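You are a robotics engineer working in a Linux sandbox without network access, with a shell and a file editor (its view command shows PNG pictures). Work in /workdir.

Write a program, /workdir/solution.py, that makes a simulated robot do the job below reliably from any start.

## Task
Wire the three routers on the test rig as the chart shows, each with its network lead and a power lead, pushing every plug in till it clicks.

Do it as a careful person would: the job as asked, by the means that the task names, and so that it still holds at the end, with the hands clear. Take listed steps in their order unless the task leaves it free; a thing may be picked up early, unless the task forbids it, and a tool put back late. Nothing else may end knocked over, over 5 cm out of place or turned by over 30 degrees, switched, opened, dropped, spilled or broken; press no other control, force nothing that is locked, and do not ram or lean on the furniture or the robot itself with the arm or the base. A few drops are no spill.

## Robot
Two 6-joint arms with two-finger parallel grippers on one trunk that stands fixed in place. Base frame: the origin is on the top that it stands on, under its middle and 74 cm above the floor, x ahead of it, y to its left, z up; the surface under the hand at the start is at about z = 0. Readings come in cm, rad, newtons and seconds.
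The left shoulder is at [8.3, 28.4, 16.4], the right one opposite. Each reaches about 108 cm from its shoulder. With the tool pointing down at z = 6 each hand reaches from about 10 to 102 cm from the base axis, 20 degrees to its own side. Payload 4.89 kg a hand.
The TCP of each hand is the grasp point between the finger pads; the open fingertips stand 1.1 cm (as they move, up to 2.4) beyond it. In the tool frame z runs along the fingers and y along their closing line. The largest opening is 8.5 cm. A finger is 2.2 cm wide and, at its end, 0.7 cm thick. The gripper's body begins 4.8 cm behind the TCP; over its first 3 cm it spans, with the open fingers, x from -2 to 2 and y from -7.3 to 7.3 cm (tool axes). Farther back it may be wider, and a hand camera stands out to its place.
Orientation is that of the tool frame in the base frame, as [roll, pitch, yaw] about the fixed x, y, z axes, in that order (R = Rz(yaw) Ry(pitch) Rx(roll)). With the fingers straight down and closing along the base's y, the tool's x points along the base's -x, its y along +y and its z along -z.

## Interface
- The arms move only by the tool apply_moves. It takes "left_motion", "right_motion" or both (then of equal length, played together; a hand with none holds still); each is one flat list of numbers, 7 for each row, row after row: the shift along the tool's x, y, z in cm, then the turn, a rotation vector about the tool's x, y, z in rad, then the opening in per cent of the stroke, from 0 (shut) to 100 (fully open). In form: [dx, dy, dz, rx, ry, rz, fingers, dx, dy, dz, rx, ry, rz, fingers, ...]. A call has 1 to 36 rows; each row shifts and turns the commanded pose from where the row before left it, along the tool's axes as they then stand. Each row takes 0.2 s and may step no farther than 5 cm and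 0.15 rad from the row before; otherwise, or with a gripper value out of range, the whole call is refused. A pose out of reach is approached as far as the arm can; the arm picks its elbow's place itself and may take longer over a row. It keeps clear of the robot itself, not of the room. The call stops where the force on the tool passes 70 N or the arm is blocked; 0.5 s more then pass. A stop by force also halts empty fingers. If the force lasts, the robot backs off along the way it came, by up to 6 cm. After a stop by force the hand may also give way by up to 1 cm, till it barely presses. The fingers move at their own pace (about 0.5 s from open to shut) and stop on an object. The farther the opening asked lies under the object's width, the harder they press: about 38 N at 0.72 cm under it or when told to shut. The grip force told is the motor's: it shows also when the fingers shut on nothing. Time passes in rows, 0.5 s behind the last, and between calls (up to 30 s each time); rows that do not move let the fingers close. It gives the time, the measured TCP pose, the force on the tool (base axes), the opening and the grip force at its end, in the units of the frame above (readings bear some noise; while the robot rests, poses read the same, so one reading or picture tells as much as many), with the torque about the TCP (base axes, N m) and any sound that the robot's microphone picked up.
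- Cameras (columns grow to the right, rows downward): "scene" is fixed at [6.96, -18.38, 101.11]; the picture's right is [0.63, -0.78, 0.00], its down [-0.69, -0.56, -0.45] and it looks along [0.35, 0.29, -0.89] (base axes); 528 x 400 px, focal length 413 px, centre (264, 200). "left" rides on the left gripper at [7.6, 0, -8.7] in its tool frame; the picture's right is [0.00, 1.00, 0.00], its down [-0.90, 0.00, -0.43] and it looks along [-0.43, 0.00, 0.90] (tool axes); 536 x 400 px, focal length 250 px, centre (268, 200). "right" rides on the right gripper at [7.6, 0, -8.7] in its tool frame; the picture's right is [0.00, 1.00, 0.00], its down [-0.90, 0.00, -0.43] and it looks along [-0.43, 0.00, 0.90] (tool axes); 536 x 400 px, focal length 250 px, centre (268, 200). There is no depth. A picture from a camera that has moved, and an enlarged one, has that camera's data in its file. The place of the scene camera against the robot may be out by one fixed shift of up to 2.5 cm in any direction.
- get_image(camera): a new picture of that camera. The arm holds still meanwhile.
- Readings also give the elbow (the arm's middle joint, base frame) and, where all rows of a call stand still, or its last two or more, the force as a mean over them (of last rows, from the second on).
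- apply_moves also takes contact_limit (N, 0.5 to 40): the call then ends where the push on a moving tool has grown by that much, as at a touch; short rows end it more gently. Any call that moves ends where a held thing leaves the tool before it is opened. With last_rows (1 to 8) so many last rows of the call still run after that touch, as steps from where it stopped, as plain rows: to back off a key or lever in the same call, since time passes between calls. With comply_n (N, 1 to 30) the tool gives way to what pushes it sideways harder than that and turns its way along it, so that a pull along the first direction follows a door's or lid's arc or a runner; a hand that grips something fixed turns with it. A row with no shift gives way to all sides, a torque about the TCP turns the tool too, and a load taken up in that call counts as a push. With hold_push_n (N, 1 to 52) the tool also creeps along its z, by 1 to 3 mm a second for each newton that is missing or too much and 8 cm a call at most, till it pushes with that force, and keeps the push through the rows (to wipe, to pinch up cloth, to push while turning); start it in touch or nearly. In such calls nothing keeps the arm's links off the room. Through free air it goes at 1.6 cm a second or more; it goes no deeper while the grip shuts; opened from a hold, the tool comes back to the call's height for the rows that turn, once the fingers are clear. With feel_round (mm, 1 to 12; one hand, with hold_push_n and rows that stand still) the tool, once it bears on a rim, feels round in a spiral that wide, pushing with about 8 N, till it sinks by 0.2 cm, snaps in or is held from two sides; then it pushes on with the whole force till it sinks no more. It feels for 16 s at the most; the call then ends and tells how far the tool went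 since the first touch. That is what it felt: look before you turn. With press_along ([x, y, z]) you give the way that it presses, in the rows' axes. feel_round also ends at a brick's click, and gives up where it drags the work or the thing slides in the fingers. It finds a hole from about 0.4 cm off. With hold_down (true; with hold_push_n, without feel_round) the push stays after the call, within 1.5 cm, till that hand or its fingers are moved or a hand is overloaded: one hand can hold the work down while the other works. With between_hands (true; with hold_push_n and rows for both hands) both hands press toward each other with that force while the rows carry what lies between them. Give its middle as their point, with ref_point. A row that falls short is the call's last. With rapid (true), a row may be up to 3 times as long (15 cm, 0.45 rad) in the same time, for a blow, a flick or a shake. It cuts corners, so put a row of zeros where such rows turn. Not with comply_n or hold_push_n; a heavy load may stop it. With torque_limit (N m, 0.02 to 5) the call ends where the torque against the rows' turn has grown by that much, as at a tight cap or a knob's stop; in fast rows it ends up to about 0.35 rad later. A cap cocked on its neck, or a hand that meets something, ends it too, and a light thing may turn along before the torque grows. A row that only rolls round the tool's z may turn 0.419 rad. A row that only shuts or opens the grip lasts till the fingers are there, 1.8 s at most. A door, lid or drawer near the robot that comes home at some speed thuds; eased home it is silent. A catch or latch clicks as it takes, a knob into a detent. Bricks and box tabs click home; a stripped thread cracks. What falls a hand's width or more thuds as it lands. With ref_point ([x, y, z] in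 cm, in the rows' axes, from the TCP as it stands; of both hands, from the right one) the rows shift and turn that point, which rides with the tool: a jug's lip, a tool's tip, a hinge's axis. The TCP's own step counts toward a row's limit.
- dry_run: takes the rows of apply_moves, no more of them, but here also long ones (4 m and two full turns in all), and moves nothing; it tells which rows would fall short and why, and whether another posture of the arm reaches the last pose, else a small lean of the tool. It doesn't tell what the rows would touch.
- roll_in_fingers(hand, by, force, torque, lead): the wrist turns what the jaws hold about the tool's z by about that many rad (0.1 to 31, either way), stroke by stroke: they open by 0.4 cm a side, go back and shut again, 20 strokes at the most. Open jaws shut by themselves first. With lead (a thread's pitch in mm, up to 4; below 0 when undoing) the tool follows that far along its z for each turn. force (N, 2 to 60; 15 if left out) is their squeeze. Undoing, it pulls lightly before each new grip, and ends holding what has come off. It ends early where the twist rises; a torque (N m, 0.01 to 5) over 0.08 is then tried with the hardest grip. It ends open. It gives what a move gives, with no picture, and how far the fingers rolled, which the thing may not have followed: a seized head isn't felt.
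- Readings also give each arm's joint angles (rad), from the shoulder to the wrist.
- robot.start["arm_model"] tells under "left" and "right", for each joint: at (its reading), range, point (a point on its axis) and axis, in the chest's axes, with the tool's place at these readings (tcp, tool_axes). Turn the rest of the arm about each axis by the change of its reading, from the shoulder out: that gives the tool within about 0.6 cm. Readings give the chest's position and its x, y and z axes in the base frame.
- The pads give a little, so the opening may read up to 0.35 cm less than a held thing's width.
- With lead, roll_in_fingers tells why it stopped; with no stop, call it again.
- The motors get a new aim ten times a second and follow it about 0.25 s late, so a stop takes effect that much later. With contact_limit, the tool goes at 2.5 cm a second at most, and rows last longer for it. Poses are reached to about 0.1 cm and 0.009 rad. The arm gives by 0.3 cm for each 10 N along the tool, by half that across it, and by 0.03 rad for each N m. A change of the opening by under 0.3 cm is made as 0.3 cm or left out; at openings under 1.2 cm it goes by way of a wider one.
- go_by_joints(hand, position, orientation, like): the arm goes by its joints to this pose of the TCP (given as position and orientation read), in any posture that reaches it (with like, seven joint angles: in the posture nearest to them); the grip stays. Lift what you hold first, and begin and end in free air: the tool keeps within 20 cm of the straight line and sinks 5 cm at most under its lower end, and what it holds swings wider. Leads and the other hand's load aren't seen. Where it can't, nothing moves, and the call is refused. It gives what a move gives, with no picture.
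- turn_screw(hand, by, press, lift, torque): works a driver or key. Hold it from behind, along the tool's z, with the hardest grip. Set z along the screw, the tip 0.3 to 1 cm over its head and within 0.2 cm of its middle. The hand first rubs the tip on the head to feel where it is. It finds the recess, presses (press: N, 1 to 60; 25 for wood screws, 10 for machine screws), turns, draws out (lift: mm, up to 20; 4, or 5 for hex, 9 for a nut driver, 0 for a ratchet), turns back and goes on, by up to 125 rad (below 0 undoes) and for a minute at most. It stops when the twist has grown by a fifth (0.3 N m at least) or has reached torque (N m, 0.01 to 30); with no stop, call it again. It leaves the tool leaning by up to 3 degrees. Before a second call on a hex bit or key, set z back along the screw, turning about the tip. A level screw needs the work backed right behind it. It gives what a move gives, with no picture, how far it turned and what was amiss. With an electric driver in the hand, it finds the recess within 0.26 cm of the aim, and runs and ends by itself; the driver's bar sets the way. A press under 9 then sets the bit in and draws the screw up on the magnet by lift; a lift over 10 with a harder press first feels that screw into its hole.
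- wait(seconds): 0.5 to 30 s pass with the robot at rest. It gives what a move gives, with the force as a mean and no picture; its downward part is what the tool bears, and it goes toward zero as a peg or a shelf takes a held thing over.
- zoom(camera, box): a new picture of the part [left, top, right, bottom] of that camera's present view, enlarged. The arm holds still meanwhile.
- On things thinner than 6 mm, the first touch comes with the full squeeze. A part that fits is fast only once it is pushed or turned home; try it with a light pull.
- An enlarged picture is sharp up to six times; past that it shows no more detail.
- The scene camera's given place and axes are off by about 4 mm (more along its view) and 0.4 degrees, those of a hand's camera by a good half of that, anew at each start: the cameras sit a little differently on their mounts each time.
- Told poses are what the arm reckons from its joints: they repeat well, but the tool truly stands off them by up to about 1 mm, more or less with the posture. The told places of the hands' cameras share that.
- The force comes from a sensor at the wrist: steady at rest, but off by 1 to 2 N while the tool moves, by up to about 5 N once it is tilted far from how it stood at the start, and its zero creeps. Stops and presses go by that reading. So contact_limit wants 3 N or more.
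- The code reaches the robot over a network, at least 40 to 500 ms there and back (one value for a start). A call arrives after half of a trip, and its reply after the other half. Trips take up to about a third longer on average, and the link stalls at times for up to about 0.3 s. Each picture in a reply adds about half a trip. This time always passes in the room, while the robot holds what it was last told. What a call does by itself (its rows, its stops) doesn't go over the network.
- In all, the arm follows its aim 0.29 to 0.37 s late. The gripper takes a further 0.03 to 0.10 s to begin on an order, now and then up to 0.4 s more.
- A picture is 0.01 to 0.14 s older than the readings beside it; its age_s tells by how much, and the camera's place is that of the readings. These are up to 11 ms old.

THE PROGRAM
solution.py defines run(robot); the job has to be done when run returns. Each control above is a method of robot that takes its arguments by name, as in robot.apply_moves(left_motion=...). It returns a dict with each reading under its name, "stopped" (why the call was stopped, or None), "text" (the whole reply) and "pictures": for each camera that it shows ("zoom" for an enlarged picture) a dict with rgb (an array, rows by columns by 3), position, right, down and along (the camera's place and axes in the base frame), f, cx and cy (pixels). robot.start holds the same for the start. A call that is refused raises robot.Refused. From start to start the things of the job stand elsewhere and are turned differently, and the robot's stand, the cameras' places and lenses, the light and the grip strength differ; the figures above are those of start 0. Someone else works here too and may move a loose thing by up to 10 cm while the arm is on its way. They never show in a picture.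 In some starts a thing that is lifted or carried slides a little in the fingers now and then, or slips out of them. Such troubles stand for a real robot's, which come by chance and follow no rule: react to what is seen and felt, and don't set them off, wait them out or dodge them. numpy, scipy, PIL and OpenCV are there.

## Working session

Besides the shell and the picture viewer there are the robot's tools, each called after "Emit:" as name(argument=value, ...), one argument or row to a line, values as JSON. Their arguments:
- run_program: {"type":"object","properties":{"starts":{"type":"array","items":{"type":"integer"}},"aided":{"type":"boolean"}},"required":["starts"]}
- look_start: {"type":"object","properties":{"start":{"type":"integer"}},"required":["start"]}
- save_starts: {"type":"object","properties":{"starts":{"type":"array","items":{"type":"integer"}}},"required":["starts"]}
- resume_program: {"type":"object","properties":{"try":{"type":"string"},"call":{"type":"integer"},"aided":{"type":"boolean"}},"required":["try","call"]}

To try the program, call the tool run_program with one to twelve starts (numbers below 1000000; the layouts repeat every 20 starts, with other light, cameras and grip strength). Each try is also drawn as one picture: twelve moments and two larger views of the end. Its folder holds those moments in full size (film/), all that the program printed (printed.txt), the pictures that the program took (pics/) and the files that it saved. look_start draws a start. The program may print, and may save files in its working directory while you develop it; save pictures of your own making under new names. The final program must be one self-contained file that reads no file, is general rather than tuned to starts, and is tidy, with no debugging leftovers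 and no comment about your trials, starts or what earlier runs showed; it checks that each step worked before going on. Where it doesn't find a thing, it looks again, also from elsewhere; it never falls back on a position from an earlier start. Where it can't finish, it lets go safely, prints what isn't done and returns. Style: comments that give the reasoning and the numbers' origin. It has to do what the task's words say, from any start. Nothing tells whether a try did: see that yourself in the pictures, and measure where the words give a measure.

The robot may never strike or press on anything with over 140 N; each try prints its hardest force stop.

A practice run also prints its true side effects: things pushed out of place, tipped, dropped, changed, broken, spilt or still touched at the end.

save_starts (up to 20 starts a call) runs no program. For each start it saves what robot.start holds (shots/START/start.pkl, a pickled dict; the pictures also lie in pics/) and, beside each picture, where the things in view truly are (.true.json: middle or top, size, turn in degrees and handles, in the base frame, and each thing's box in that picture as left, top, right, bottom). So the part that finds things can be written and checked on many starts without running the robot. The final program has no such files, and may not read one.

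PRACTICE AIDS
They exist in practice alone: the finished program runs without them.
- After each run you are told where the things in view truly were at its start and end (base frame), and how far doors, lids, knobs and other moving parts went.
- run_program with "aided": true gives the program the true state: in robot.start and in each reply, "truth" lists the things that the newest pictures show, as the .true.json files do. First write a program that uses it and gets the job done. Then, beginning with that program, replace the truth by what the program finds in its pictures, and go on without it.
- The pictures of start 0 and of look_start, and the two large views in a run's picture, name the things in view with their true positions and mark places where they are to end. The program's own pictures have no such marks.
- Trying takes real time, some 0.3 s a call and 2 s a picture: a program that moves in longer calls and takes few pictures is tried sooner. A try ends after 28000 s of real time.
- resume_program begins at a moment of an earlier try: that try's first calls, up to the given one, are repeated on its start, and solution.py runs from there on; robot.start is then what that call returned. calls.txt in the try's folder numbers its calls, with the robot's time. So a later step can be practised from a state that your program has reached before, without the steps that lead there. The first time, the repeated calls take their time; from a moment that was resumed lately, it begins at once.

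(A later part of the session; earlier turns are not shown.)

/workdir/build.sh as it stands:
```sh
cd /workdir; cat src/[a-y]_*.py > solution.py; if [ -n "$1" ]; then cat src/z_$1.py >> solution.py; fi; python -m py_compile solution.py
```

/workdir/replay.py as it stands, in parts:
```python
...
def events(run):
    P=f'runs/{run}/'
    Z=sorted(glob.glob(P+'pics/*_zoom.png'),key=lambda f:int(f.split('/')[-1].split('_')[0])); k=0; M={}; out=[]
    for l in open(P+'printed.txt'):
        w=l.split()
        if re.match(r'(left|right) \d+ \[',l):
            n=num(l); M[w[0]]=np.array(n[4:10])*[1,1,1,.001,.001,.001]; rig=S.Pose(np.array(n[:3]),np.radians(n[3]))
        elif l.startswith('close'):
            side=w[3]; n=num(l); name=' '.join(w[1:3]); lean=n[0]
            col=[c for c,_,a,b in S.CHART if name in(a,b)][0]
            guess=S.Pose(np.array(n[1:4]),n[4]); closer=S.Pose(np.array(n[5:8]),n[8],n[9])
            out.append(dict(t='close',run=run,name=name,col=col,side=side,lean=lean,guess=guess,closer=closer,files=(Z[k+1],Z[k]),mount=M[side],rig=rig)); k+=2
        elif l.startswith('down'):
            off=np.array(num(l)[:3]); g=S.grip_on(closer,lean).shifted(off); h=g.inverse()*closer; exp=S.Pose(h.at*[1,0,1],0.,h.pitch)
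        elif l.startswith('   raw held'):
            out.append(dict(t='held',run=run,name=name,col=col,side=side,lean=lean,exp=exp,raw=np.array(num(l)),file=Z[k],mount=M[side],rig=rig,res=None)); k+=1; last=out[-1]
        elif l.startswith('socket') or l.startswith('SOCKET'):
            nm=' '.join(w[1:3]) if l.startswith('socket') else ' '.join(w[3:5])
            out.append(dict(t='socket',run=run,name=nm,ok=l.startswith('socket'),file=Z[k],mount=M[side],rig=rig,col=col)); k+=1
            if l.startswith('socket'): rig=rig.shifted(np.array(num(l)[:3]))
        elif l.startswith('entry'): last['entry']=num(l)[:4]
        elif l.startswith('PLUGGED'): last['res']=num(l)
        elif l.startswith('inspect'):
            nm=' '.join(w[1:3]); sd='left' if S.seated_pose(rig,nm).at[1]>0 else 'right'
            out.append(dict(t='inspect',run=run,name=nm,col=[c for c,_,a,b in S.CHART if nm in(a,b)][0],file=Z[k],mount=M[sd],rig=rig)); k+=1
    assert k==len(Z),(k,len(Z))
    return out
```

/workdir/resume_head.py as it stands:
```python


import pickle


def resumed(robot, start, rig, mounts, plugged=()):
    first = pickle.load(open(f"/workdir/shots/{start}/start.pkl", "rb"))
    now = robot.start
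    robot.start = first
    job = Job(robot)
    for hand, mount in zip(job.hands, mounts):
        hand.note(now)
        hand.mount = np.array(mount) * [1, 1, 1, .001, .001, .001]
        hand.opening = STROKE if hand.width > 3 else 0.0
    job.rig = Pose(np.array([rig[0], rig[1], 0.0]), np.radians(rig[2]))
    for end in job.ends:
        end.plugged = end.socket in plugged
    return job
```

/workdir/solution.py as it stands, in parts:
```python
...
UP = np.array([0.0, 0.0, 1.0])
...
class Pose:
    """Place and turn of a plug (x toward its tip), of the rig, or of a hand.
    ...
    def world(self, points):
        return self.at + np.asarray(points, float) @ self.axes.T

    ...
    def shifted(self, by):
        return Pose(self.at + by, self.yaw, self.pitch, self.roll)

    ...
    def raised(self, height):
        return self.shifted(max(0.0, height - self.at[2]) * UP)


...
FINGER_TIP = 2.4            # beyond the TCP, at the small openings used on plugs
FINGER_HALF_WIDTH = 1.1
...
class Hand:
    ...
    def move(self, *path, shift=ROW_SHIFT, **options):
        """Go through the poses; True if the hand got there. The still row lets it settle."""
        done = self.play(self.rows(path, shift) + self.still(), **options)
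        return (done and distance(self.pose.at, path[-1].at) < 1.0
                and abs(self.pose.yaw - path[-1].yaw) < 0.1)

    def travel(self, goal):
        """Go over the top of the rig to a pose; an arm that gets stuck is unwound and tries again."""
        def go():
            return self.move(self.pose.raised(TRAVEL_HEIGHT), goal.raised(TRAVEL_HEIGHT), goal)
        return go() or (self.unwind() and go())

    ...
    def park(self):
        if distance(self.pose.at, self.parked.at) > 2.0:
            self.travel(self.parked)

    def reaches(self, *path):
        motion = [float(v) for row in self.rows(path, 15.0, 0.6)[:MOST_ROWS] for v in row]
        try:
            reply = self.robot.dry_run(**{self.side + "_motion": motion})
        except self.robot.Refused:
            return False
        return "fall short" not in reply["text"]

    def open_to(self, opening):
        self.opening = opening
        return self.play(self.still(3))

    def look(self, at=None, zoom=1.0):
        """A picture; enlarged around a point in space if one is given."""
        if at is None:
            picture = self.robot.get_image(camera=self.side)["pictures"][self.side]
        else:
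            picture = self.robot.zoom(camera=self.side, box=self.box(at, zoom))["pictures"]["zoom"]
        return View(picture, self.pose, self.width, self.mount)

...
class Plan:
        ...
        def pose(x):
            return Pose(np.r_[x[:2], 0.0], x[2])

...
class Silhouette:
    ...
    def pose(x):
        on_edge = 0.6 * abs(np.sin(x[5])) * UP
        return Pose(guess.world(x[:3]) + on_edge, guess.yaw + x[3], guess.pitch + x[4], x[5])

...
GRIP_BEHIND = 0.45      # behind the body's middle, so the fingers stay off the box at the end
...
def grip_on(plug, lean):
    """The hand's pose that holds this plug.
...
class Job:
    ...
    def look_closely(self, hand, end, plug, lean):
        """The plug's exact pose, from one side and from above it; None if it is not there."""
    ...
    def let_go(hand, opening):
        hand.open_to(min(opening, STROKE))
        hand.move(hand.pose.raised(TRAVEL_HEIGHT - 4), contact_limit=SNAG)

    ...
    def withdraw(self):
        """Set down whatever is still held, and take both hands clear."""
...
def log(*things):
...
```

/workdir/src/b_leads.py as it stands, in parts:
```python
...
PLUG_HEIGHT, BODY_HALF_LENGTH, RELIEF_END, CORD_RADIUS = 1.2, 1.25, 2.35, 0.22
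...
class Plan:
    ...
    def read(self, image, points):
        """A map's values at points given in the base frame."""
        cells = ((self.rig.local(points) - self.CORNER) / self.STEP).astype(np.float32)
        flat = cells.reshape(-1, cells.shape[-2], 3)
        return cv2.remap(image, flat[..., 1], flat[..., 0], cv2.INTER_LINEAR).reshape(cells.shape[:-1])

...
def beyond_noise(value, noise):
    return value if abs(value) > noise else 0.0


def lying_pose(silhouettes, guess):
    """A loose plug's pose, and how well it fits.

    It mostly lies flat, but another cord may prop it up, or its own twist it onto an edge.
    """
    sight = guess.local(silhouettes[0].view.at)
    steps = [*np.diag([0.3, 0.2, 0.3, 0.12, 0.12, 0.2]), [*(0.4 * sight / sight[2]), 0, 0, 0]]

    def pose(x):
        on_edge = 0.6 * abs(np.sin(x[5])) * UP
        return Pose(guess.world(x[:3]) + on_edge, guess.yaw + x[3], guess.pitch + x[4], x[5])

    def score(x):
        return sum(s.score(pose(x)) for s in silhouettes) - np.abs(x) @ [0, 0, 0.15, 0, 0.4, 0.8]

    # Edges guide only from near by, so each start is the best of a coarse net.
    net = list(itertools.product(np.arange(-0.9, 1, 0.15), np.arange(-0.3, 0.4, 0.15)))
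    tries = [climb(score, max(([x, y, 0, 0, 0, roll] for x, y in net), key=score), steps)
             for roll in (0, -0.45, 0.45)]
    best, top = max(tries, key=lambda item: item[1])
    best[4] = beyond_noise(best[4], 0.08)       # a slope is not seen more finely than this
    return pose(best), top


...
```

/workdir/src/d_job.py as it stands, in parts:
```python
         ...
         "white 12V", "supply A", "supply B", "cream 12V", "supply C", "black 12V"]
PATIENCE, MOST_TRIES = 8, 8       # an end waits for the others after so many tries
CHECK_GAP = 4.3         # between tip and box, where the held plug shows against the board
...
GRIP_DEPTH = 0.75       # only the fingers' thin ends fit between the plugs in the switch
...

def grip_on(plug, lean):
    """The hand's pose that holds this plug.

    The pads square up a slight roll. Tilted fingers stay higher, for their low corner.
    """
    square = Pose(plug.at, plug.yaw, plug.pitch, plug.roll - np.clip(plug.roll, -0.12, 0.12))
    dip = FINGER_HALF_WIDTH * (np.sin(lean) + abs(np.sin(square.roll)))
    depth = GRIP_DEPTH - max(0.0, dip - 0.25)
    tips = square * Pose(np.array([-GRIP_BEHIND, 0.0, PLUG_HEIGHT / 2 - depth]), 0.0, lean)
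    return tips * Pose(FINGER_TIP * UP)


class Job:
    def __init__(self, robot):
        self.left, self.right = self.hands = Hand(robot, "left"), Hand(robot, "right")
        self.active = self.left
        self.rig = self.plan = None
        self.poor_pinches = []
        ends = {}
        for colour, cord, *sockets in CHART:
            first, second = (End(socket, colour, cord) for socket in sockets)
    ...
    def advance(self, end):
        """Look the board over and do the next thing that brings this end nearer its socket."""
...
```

```bash
cd /workdir; cat > /tmp/exp.py <<'EOF'


def run(robot):
    job = resumed(robot, 1, (39.78, -3.24, -1.17), ([-0.17, 0, -0.46, 1.64, .17, -4.28], [0, .07, -.15, -2.29, -1.5, -.14]), ["switch 1"])
    end, hand = job.ends[1], job.left
    job.right.park()
    plug = Pose(np.array([33.9, 30.6, 2.0]), 0.36)
    for roll, depth in ((0, 0.75), (0, 1.05), (-0.15, 0.9), (-0.3, 0.75)):
        hand.opening = 2.6
        hand.travel(grip_on(plug, 0).raised(14))
        p = job.look_closely(hand, end, plug, 0.0)
        plug = Pose(np.r_[p.at[:2], 2.0], p.yaw)
        g = Pose(p.at, p.yaw, p.pitch, roll) * Pose(np.array([-GRIP_BEHIND, 0, 0.6 - depth + FINGER_TIP]))
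        log(hand.reaches(g))
        hand.move(g.shifted(2 * UP), contact_limit=4)
        hand.move(g, shift=0.25, contact_limit=4)
        log("down", roll, depth, hand.pose.at - g.at, hand.force, hand.stopped)
        hand.open_to(0.0)
        log("grip", hand.width, hand.force)
        hand.move(hand.pose.shifted(0.6 * UP))
        log("lifted", hand.width, hand.force)
        hand.look(p.at, 3.0)
        hand.move(hand.pose.shifted(-0.6 * UP))
        job.let_go(hand, 2.6)
    job.withdraw()
EOF
sh build.sh; cat resume_head.py /tmp/exp.py >> solution.py
```

```text
(no output)
```

Emit:
resume_program(
  try="024_start1",
  call=86,
)

```text
start 1: the program ran to its end; ended at 295 s after 58 calls; force stops 0; side effects: none; picture: runs/026_start1/film.png
truly, at the start (base frame, cm): yellow network lead middle [33.5, 9.9, 1.7]; yellow network plug middle [33.8, 27.2, 2.0], turned -1.0 degrees; yellow network plug middle [33.1, -7.3, 2.0], turned 179.0 degrees; green network lead middle [29.9, -10.0, 1.7]; green network plug middle [30.3, 8.7, 2.0], turned -1.0 degrees; green network plug middle [29.5, -28.8, 2.0], turned 179.0 degrees; red network lead middle [26.9, -3.0, 1.7]; red network plug middle [27.4, 26.8, 2.0], turned -1.0 degrees; red network plug middle [26.2, -32.7, 2.0], turned 179.0 degrees; black power lead middle [23.7, 2.1, 1.6]; black power plug middle [24.3, 28.2, 2.0], turned -1.0 degrees; black power plug middle [23.2, -24.0, 2.0], turned 179.0 degrees; black power lead middle [20.3, -7.8, 1.6]; black power plug middle [20.9, 18.2, 2.0], turned -1.0 degrees; black power plug middle [19.8, -33.9, 2.0], turned 179.0 degrees; black power lead middle [17.5, -0.8, 1.6]
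truly, at the end (base frame, cm): yellow network lead middle [28.0, 21.1, 3.4]; yellow network plug middle [33.8, 31.4, 2.3], turned -66.0 degrees; yellow network plug middle [39.1, 15.5, 4.8], turned -91.0 degrees; green network lead middle [29.9, -10.0, 1.7]; green network plug middle [30.3, 8.7, 2.0], turned -1.0 degrees; green network plug middle [29.5, -28.8, 2.0], turned 179.0 degrees; red network lead middle [25.9, -4.9, 1.7]; red network plug middle [21.7, 24.4, 2.0], turned 4.0 degrees; red network plug middle [26.1, -34.4, 2.0], turned 174.0 degrees; black power lead middle [23.7, 2.1, 1.6]; black power plug middle [24.3, 28.2, 2.0], turned -1.0 degrees; black power plug middle [23.2, -24.0, 2.0], turned 179.0 degrees; black power lead middle [20.3, -7.8, 1.6]; black power plug middle [20.9, 18.2, 2.0], turned -1.0 degrees; black power plug middle [19.8, -33.9, 2.0], turned 179.0 degrees; black power lead middle [17.5, -0.8, 1.6]
close white WAN left 0.00 [33.90 30.60 2.00] 0.36 -> [33.87 30.61 2.31] 0.38 0.00 roll -0.60 score 15.27 8.71 0.99
True
down 0 0.75 [-0.00 -0.01 0.04] [0.20 1.10 0.20] None
grip 0.00 [-0.70 -5.80 23.00]
lifted 0.00 [0.00 0.60 0.00]
close white WAN left 0.00 [33.87 30.61 2.00] 0.38 -> [33.95 30.83 2.30] 0.39 0.00 roll -0.53 score 15.00 8.68 0.99
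True
down 0 1.05 [0.00 0.02 -0.03] [0.60 0.70 0.20] None
grip 1.52 [0.50 0.80 0.40]
lifted 1.52 [0.40 0.90 -0.40]
close white WAN left 0.00 [33.95 30.83 2.00] 0.39 -> [33.82 31.11 2.29] 0.41 0.00 roll -0.50 score 14.97 8.57 1.00
True
down -0.15 0.90 [-0.10 -0.01 0.05] [0.50 0.40 0.40] None
grip 1.52 [1.10 0.20 2.50]
lifted 1.52 [0.80 0.70 -0.30]
close white WAN left 0.00 [33.82 31.11 2.00] 0.41 -> [33.77 31.28 2.24] 0.42 0.00 roll -0.50 score 15.16 8.68 1.00
True
down -0.30 0.75 [0.00 -0.02 -0.05] [0.60 0.80 -0.10] None
grip 1.56 [0.80 0.60 0.20]
lifted 1.56 [0.30 0.70 -0.60]
```

```bash
cd /workdir; python - <<'EOF'
s=open('src/d_job.py').read()
a=s.index('def grip_on'); b=s.index('class Job')
new='''def grip_on(plug, lean):
    """The hand's pose that holds this plug.

    Leaning fingers stay higher, for their low corner. Beside a plug that stands on an edge
    they go as low as for a flat one; the pads then square it up instead of sliding off.
    """
    depth = GRIP_DEPTH + on_edge(plug.roll) - max(0.0, FINGER_HALF_WIDTH * np.sin(lean) - 0.25)
    tips = Pose(np.array([-GRIP_BEHIND, 0.0, PLUG_HEIGHT / 2 - depth]), 0.0, lean)
    return Pose(plug.at, plug.yaw, plug.pitch) * tips * Pose(FINGER_TIP * UP)


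'''
open('src/d_job.py','w').write(s[:a]+new+s[b:])
def sub(f,a,b):
    s=open(f).read(); assert s.count(a)==1,(a,s.count(a)); open(f,'w').write(s.replace(a,b))
sub('src/b_leads.py','''        on_edge = 0.6 * abs(np.sin(x[5])) * UP
        return Pose(guess.world(x[:3]) + on_edge, guess.yaw + x[3], guess.pitch + x[4], x[5])
''','''        at = guess.world(x[:3]) + on_edge(x[5]) * UP
        return Pose(at, guess.yaw + x[3], guess.pitch + x[4], x[5])
''')
sub('src/b_leads.py','''def lying_pose(''','''def on_edge(roll):
    """By how much a plug's middle rises when it rolls onto an edge."""
    return 0.6 * abs(np.sin(roll))


def lying_pose(''')
sub('src/b_leads.py','''    best[4] = beyond_noise(best[4], 0.08)       # a slope is not seen more finely than this
''','''    best[4:] = [beyond_noise(tilt, 0.09) for tilt in best[4:]]      # none is seen more finely
''')
EOF
cat > /tmp/exp.py <<'EOF'


def run(robot):
    job = resumed(robot, 1, (39.78, -3.24, -1.17), ([-0.17, 0, -0.46, 1.64, .17, -4.28], [0, .07, -.15, -2.29, -1.5, -.14]), ["switch 1"])
    job.advance(job.ends[1])
    job.withdraw()
EOF
sed -i "s/closer=S.Pose(np.array(n\[5:8\]),n\[8\],n\[9\])/closer=S.Pose(np.array(n[5:8]),n[8],n[9],n[10] if 'roll' in l else 0.)/" replay.py
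sh build.sh; cat resume_head.py /tmp/exp.py >> solution.py
```

```text
(no output)
```

Emit:
resume_program(
  try="024_start1",
  call=86,
)

```text
start 1: the program ran to its end; ended at 219 s after 17 calls; force stops 0; side effects: none; picture: runs/027_start1/film.png
truly, at the start (base frame, cm): yellow network lead middle [33.5, 9.9, 1.7]; yellow network plug middle [33.8, 27.2, 2.0], turned -1.0 degrees; yellow network plug middle [33.1, -7.3, 2.0], turned 179.0 degrees; green network lead middle [29.9, -10.0, 1.7]; green network plug middle [30.3, 8.7, 2.0], turned -1.0 degrees; green network plug middle [29.5, -28.8, 2.0], turned 179.0 degrees; red network lead middle [26.9, -3.0, 1.7]; red network plug middle [27.4, 26.8, 2.0], turned -1.0 degrees; red network plug middle [26.2, -32.7, 2.0], turned 179.0 degrees; black power lead middle [23.7, 2.1, 1.6]; black power plug middle [24.3, 28.2, 2.0], turned -1.0 degrees; black power plug middle [23.2, -24.0, 2.0], turned 179.0 degrees; black power lead middle [20.3, -7.8, 1.6]; black power plug middle [20.9, 18.2, 2.0], turned -1.0 degrees; black power plug middle [19.8, -33.9, 2.0], turned 179.0 degrees; black power lead middle [17.5, -0.8, 1.6]
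truly, at the end (base frame, cm): yellow network lead middle [27.9, 20.8, 3.4]; yellow network plug middle [34.0, 30.7, 2.3], turned -68.0 degrees; yellow network plug middle [39.1, 15.5, 4.8], turned -91.0 degrees; green network lead middle [29.9, -10.0, 1.7]; green network plug middle [30.3, 8.7, 2.0], turned -1.0 degrees; green network plug middle [29.5, -28.8, 2.0], turned 179.0 degrees; red network lead middle [25.9, -4.9, 1.7]; red network plug middle [21.8, 24.4, 2.0], turned 4.0 degrees; red network plug middle [26.1, -34.4, 2.0], turned 174.0 degrees; black power lead middle [23.7, 2.1, 1.6]; black power plug middle [24.3, 28.2, 2.0], turned -1.0 degrees; black power plug middle [23.2, -24.0, 2.0], turned 179.0 degrees; black power lead middle [20.3, -7.8, 1.6]; black power plug middle [20.9, 18.2, 2.0], turned -1.0 degrees; black power plug middle [19.8, -33.9, 2.0], turned 179.0 degrees; black power lead middle [17.5, -0.8, 1.6]
board [0.09 0.09 0.00] 0.00
survey white WAN 0 0 {'white WAN': (-6.4, 33.9, 20), 'switch 2': (-9.7, 11.3, 85), 'switch 3': (-18.5, 27.0, 95), 'black WAN': (-9.7, -25.7, -90), 'cream WAN': (-12.9, -31.3, -95), 'white 12V': (-16.1, 31.2, 90), 'supply A': (-16.1, -21.2, -90), 'supply B': (-19.2, -31.1, -90), 'cream 12V': (-22.2, -24.2, -90), 'supply C': (-22.4, 28.1, 90), 'black 12V': (-19.2, 21.2, 90)}
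close white WAN left 0.00 [34.10 30.80 2.00] 0.35 -> [33.89 30.61 2.33] 0.38 0.00 roll -0.57 score 15.09 8.66 0.99
down [-0.02 -0.03 0.01] [0.20 0.40 0.00] None
grip 1.92 [0.20 0.70 0.10]
```

```bash
cd /workdir; python - <<'EOF'
s=open('src/d_job.py').read()
a=s.index('def grip_on'); b=s.index('class Job')
new='''def grip_on(plug, lean):
    """The hand's pose that holds this plug.

    Leaning fingers stay higher, for their low corner. On a plug that stands on an edge they go
    lower and tilt part of the way with it; the pads then square it up instead of sliding off.
    """
    tilt = 0.4 * plug.roll
    depth = GRIP_DEPTH + abs(tilt) - max(0.0, FINGER_HALF_WIDTH * np.sin(lean) - 0.25)
    tips = Pose(np.array([-GRIP_BEHIND, 0.0, PLUG_HEIGHT / 2 - depth]), 0.0, lean)
    return Pose(plug.at, plug.yaw, plug.pitch, tilt) * tips * Pose(FINGER_TIP * UP)


'''
open('src/d_job.py','w').write(s[:a]+new+s[b:])
def sub(f,a,b):
    s=open(f).read(); assert s.count(a)==1,(a,s.count(a)); open(f,'w').write(s.replace(a,b))
sub('src/b_leads.py','''on_edge(x[5]) * UP
''','''0.6 * abs(np.sin(x[5])) * UP       # higher, when on an edge
''')
sub('src/b_leads.py','''def on_edge(roll):
    """By how much a plug's middle rises when it rolls onto an edge."""
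    return 0.6 * abs(np.sin(roll))


''','')
EOF
sh build.sh; cat resume_head.py /tmp/exp.py >> solution.py
```

```text
(no output)
```

Emit:
resume_program(
  try="024_start1",
  call=86,
)

```text
start 1: the program ran to its end; ended at 251 s after 37 calls; force stops 0; side effects: none; picture: runs/028_start1/film.png
truly, at the start (base frame, cm): yellow network lead middle [33.5, 9.9, 1.7]; yellow network plug middle [33.8, 27.2, 2.0], turned -1.0 degrees; yellow network plug middle [33.1, -7.3, 2.0], turned 179.0 degrees; green network lead middle [29.9, -10.0, 1.7]; green network plug middle [30.3, 8.7, 2.0], turned -1.0 degrees; green network plug middle [29.5, -28.8, 2.0], turned 179.0 degrees; red network lead middle [26.9, -3.0, 1.7]; red network plug middle [27.4, 26.8, 2.0], turned -1.0 degrees; red network plug middle [26.2, -32.7, 2.0], turned 179.0 degrees; black power lead middle [23.7, 2.1, 1.6]; black power plug middle [24.3, 28.2, 2.0], turned -1.0 degrees; black power plug middle [23.2, -24.0, 2.0], turned 179.0 degrees; black power lead middle [20.3, -7.8, 1.6]; black power plug middle [20.9, 18.2, 2.0], turned -1.0 degrees; black power plug middle [19.8, -33.9, 2.0], turned 179.0 degrees; black power lead middle [17.5, -0.8, 1.6]
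truly, at the end (base frame, cm): yellow network lead middle [30.1, 21.2, 3.4]; yellow network plug middle [39.2, 26.6, 4.8], turned -91.0 degrees; yellow network plug middle [39.1, 15.5, 4.8], turned -91.0 degrees; green network lead middle [29.9, -10.0, 1.7]; green network plug middle [30.3, 8.7, 2.0], turned -1.0 degrees; green network plug middle [29.5, -28.8, 2.0], turned 179.0 degrees; red network lead middle [25.9, -4.9, 1.7]; red network plug middle [21.8, 24.4, 2.0], turned 4.0 degrees; red network plug middle [26.1, -34.4, 2.0], turned 174.0 degrees; black power lead middle [23.7, 2.1, 1.6]; black power plug middle [24.3, 28.2, 2.0], turned -1.0 degrees; black power plug middle [23.2, -24.0, 2.0], turned 179.0 degrees; black power lead middle [20.3, -7.8, 1.6]; black power plug middle [20.9, 18.2, 2.0], turned -1.0 degrees; black power plug middle [19.8, -33.9, 2.0], turned 179.0 degrees; black power lead middle [17.5, -0.8, 1.6]
board [0.09 0.09 0.00] 0.00
survey white WAN 0 0 {'white WAN': (-6.4, 33.9, 20), 'switch 2': (-9.7, 11.3, 85), 'switch 3': (-18.5, 27.0, 95), 'black WAN': (-9.7, -25.7, -90), 'cream WAN': (-12.9, -31.3, -95), 'white 12V': (-16.1, 31.2, 90), 'supply A': (-16.1, -21.2, -90), 'supply B': (-19.2, -31.1, -90), 'cream 12V': (-22.2, -24.2, -90), 'supply C': (-22.4, 27.9, 90), 'black 12V': (-19.2, 21.2, 90)}
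close white WAN left 0.00 [34.10 30.80 2.00] 0.35 -> [33.88 30.61 2.35] 0.38 0.00 roll -0.58 score 15.05 8.64 0.99
down [-0.01 0.01 -0.01] [0.40 0.60 -0.20] None
grip 1.52 [0.70 0.80 0.10]
   raw held [-0.12 -0.09 0.00 0.03]
socket white WAN [-0.00 0.01 0.00]
entry 0.16 [-0.20 1.00 0.10] [0.16 -0.05 0.04] 1.48
  push 0.17 [-7.90 1.50 5.20] -0.01 False
  push 0.53 [-5.90 0.00 0.90] -0.01 False
  push 0.57 [-9.90 1.50 2.10] -0.02 False
  push 0.60 [-12.50 0.70 2.90] -0.02 False
  push 0.63 [-13.30 0.80 3.00] -0.02 False
  push 0.71 [-14.00 -0.50 0.90] -0.02 False
  push 0.74 [-15.70 2.40 1.50] -0.02 False
  push 0.78 [-18.40 1.70 2.60] -0.03 False
  push 0.80 [-15.60 3.00 2.20] 0.01 False
  push 0.80 [-19.00 2.50 2.60] 0.01 False
  push 1.16 [-8.40 -1.70 -0.20] -0.06 True
PLUGGED white WAN 1.16 [-2.50 -0.60 -2.60]
```

```bash
cd /workdir; sed -i 's/^PATIENCE, MOST_TRIES = 8, 8 /PATIENCE, MOST_TRIES = 6, 18/' src/d_job.py; grep -n '^PATIENCE' src/d_job.py; sh build.sh
```

```text
8:PATIENCE, MOST_TRIES = 6, 18      # an end waits for the others after so many tries
```

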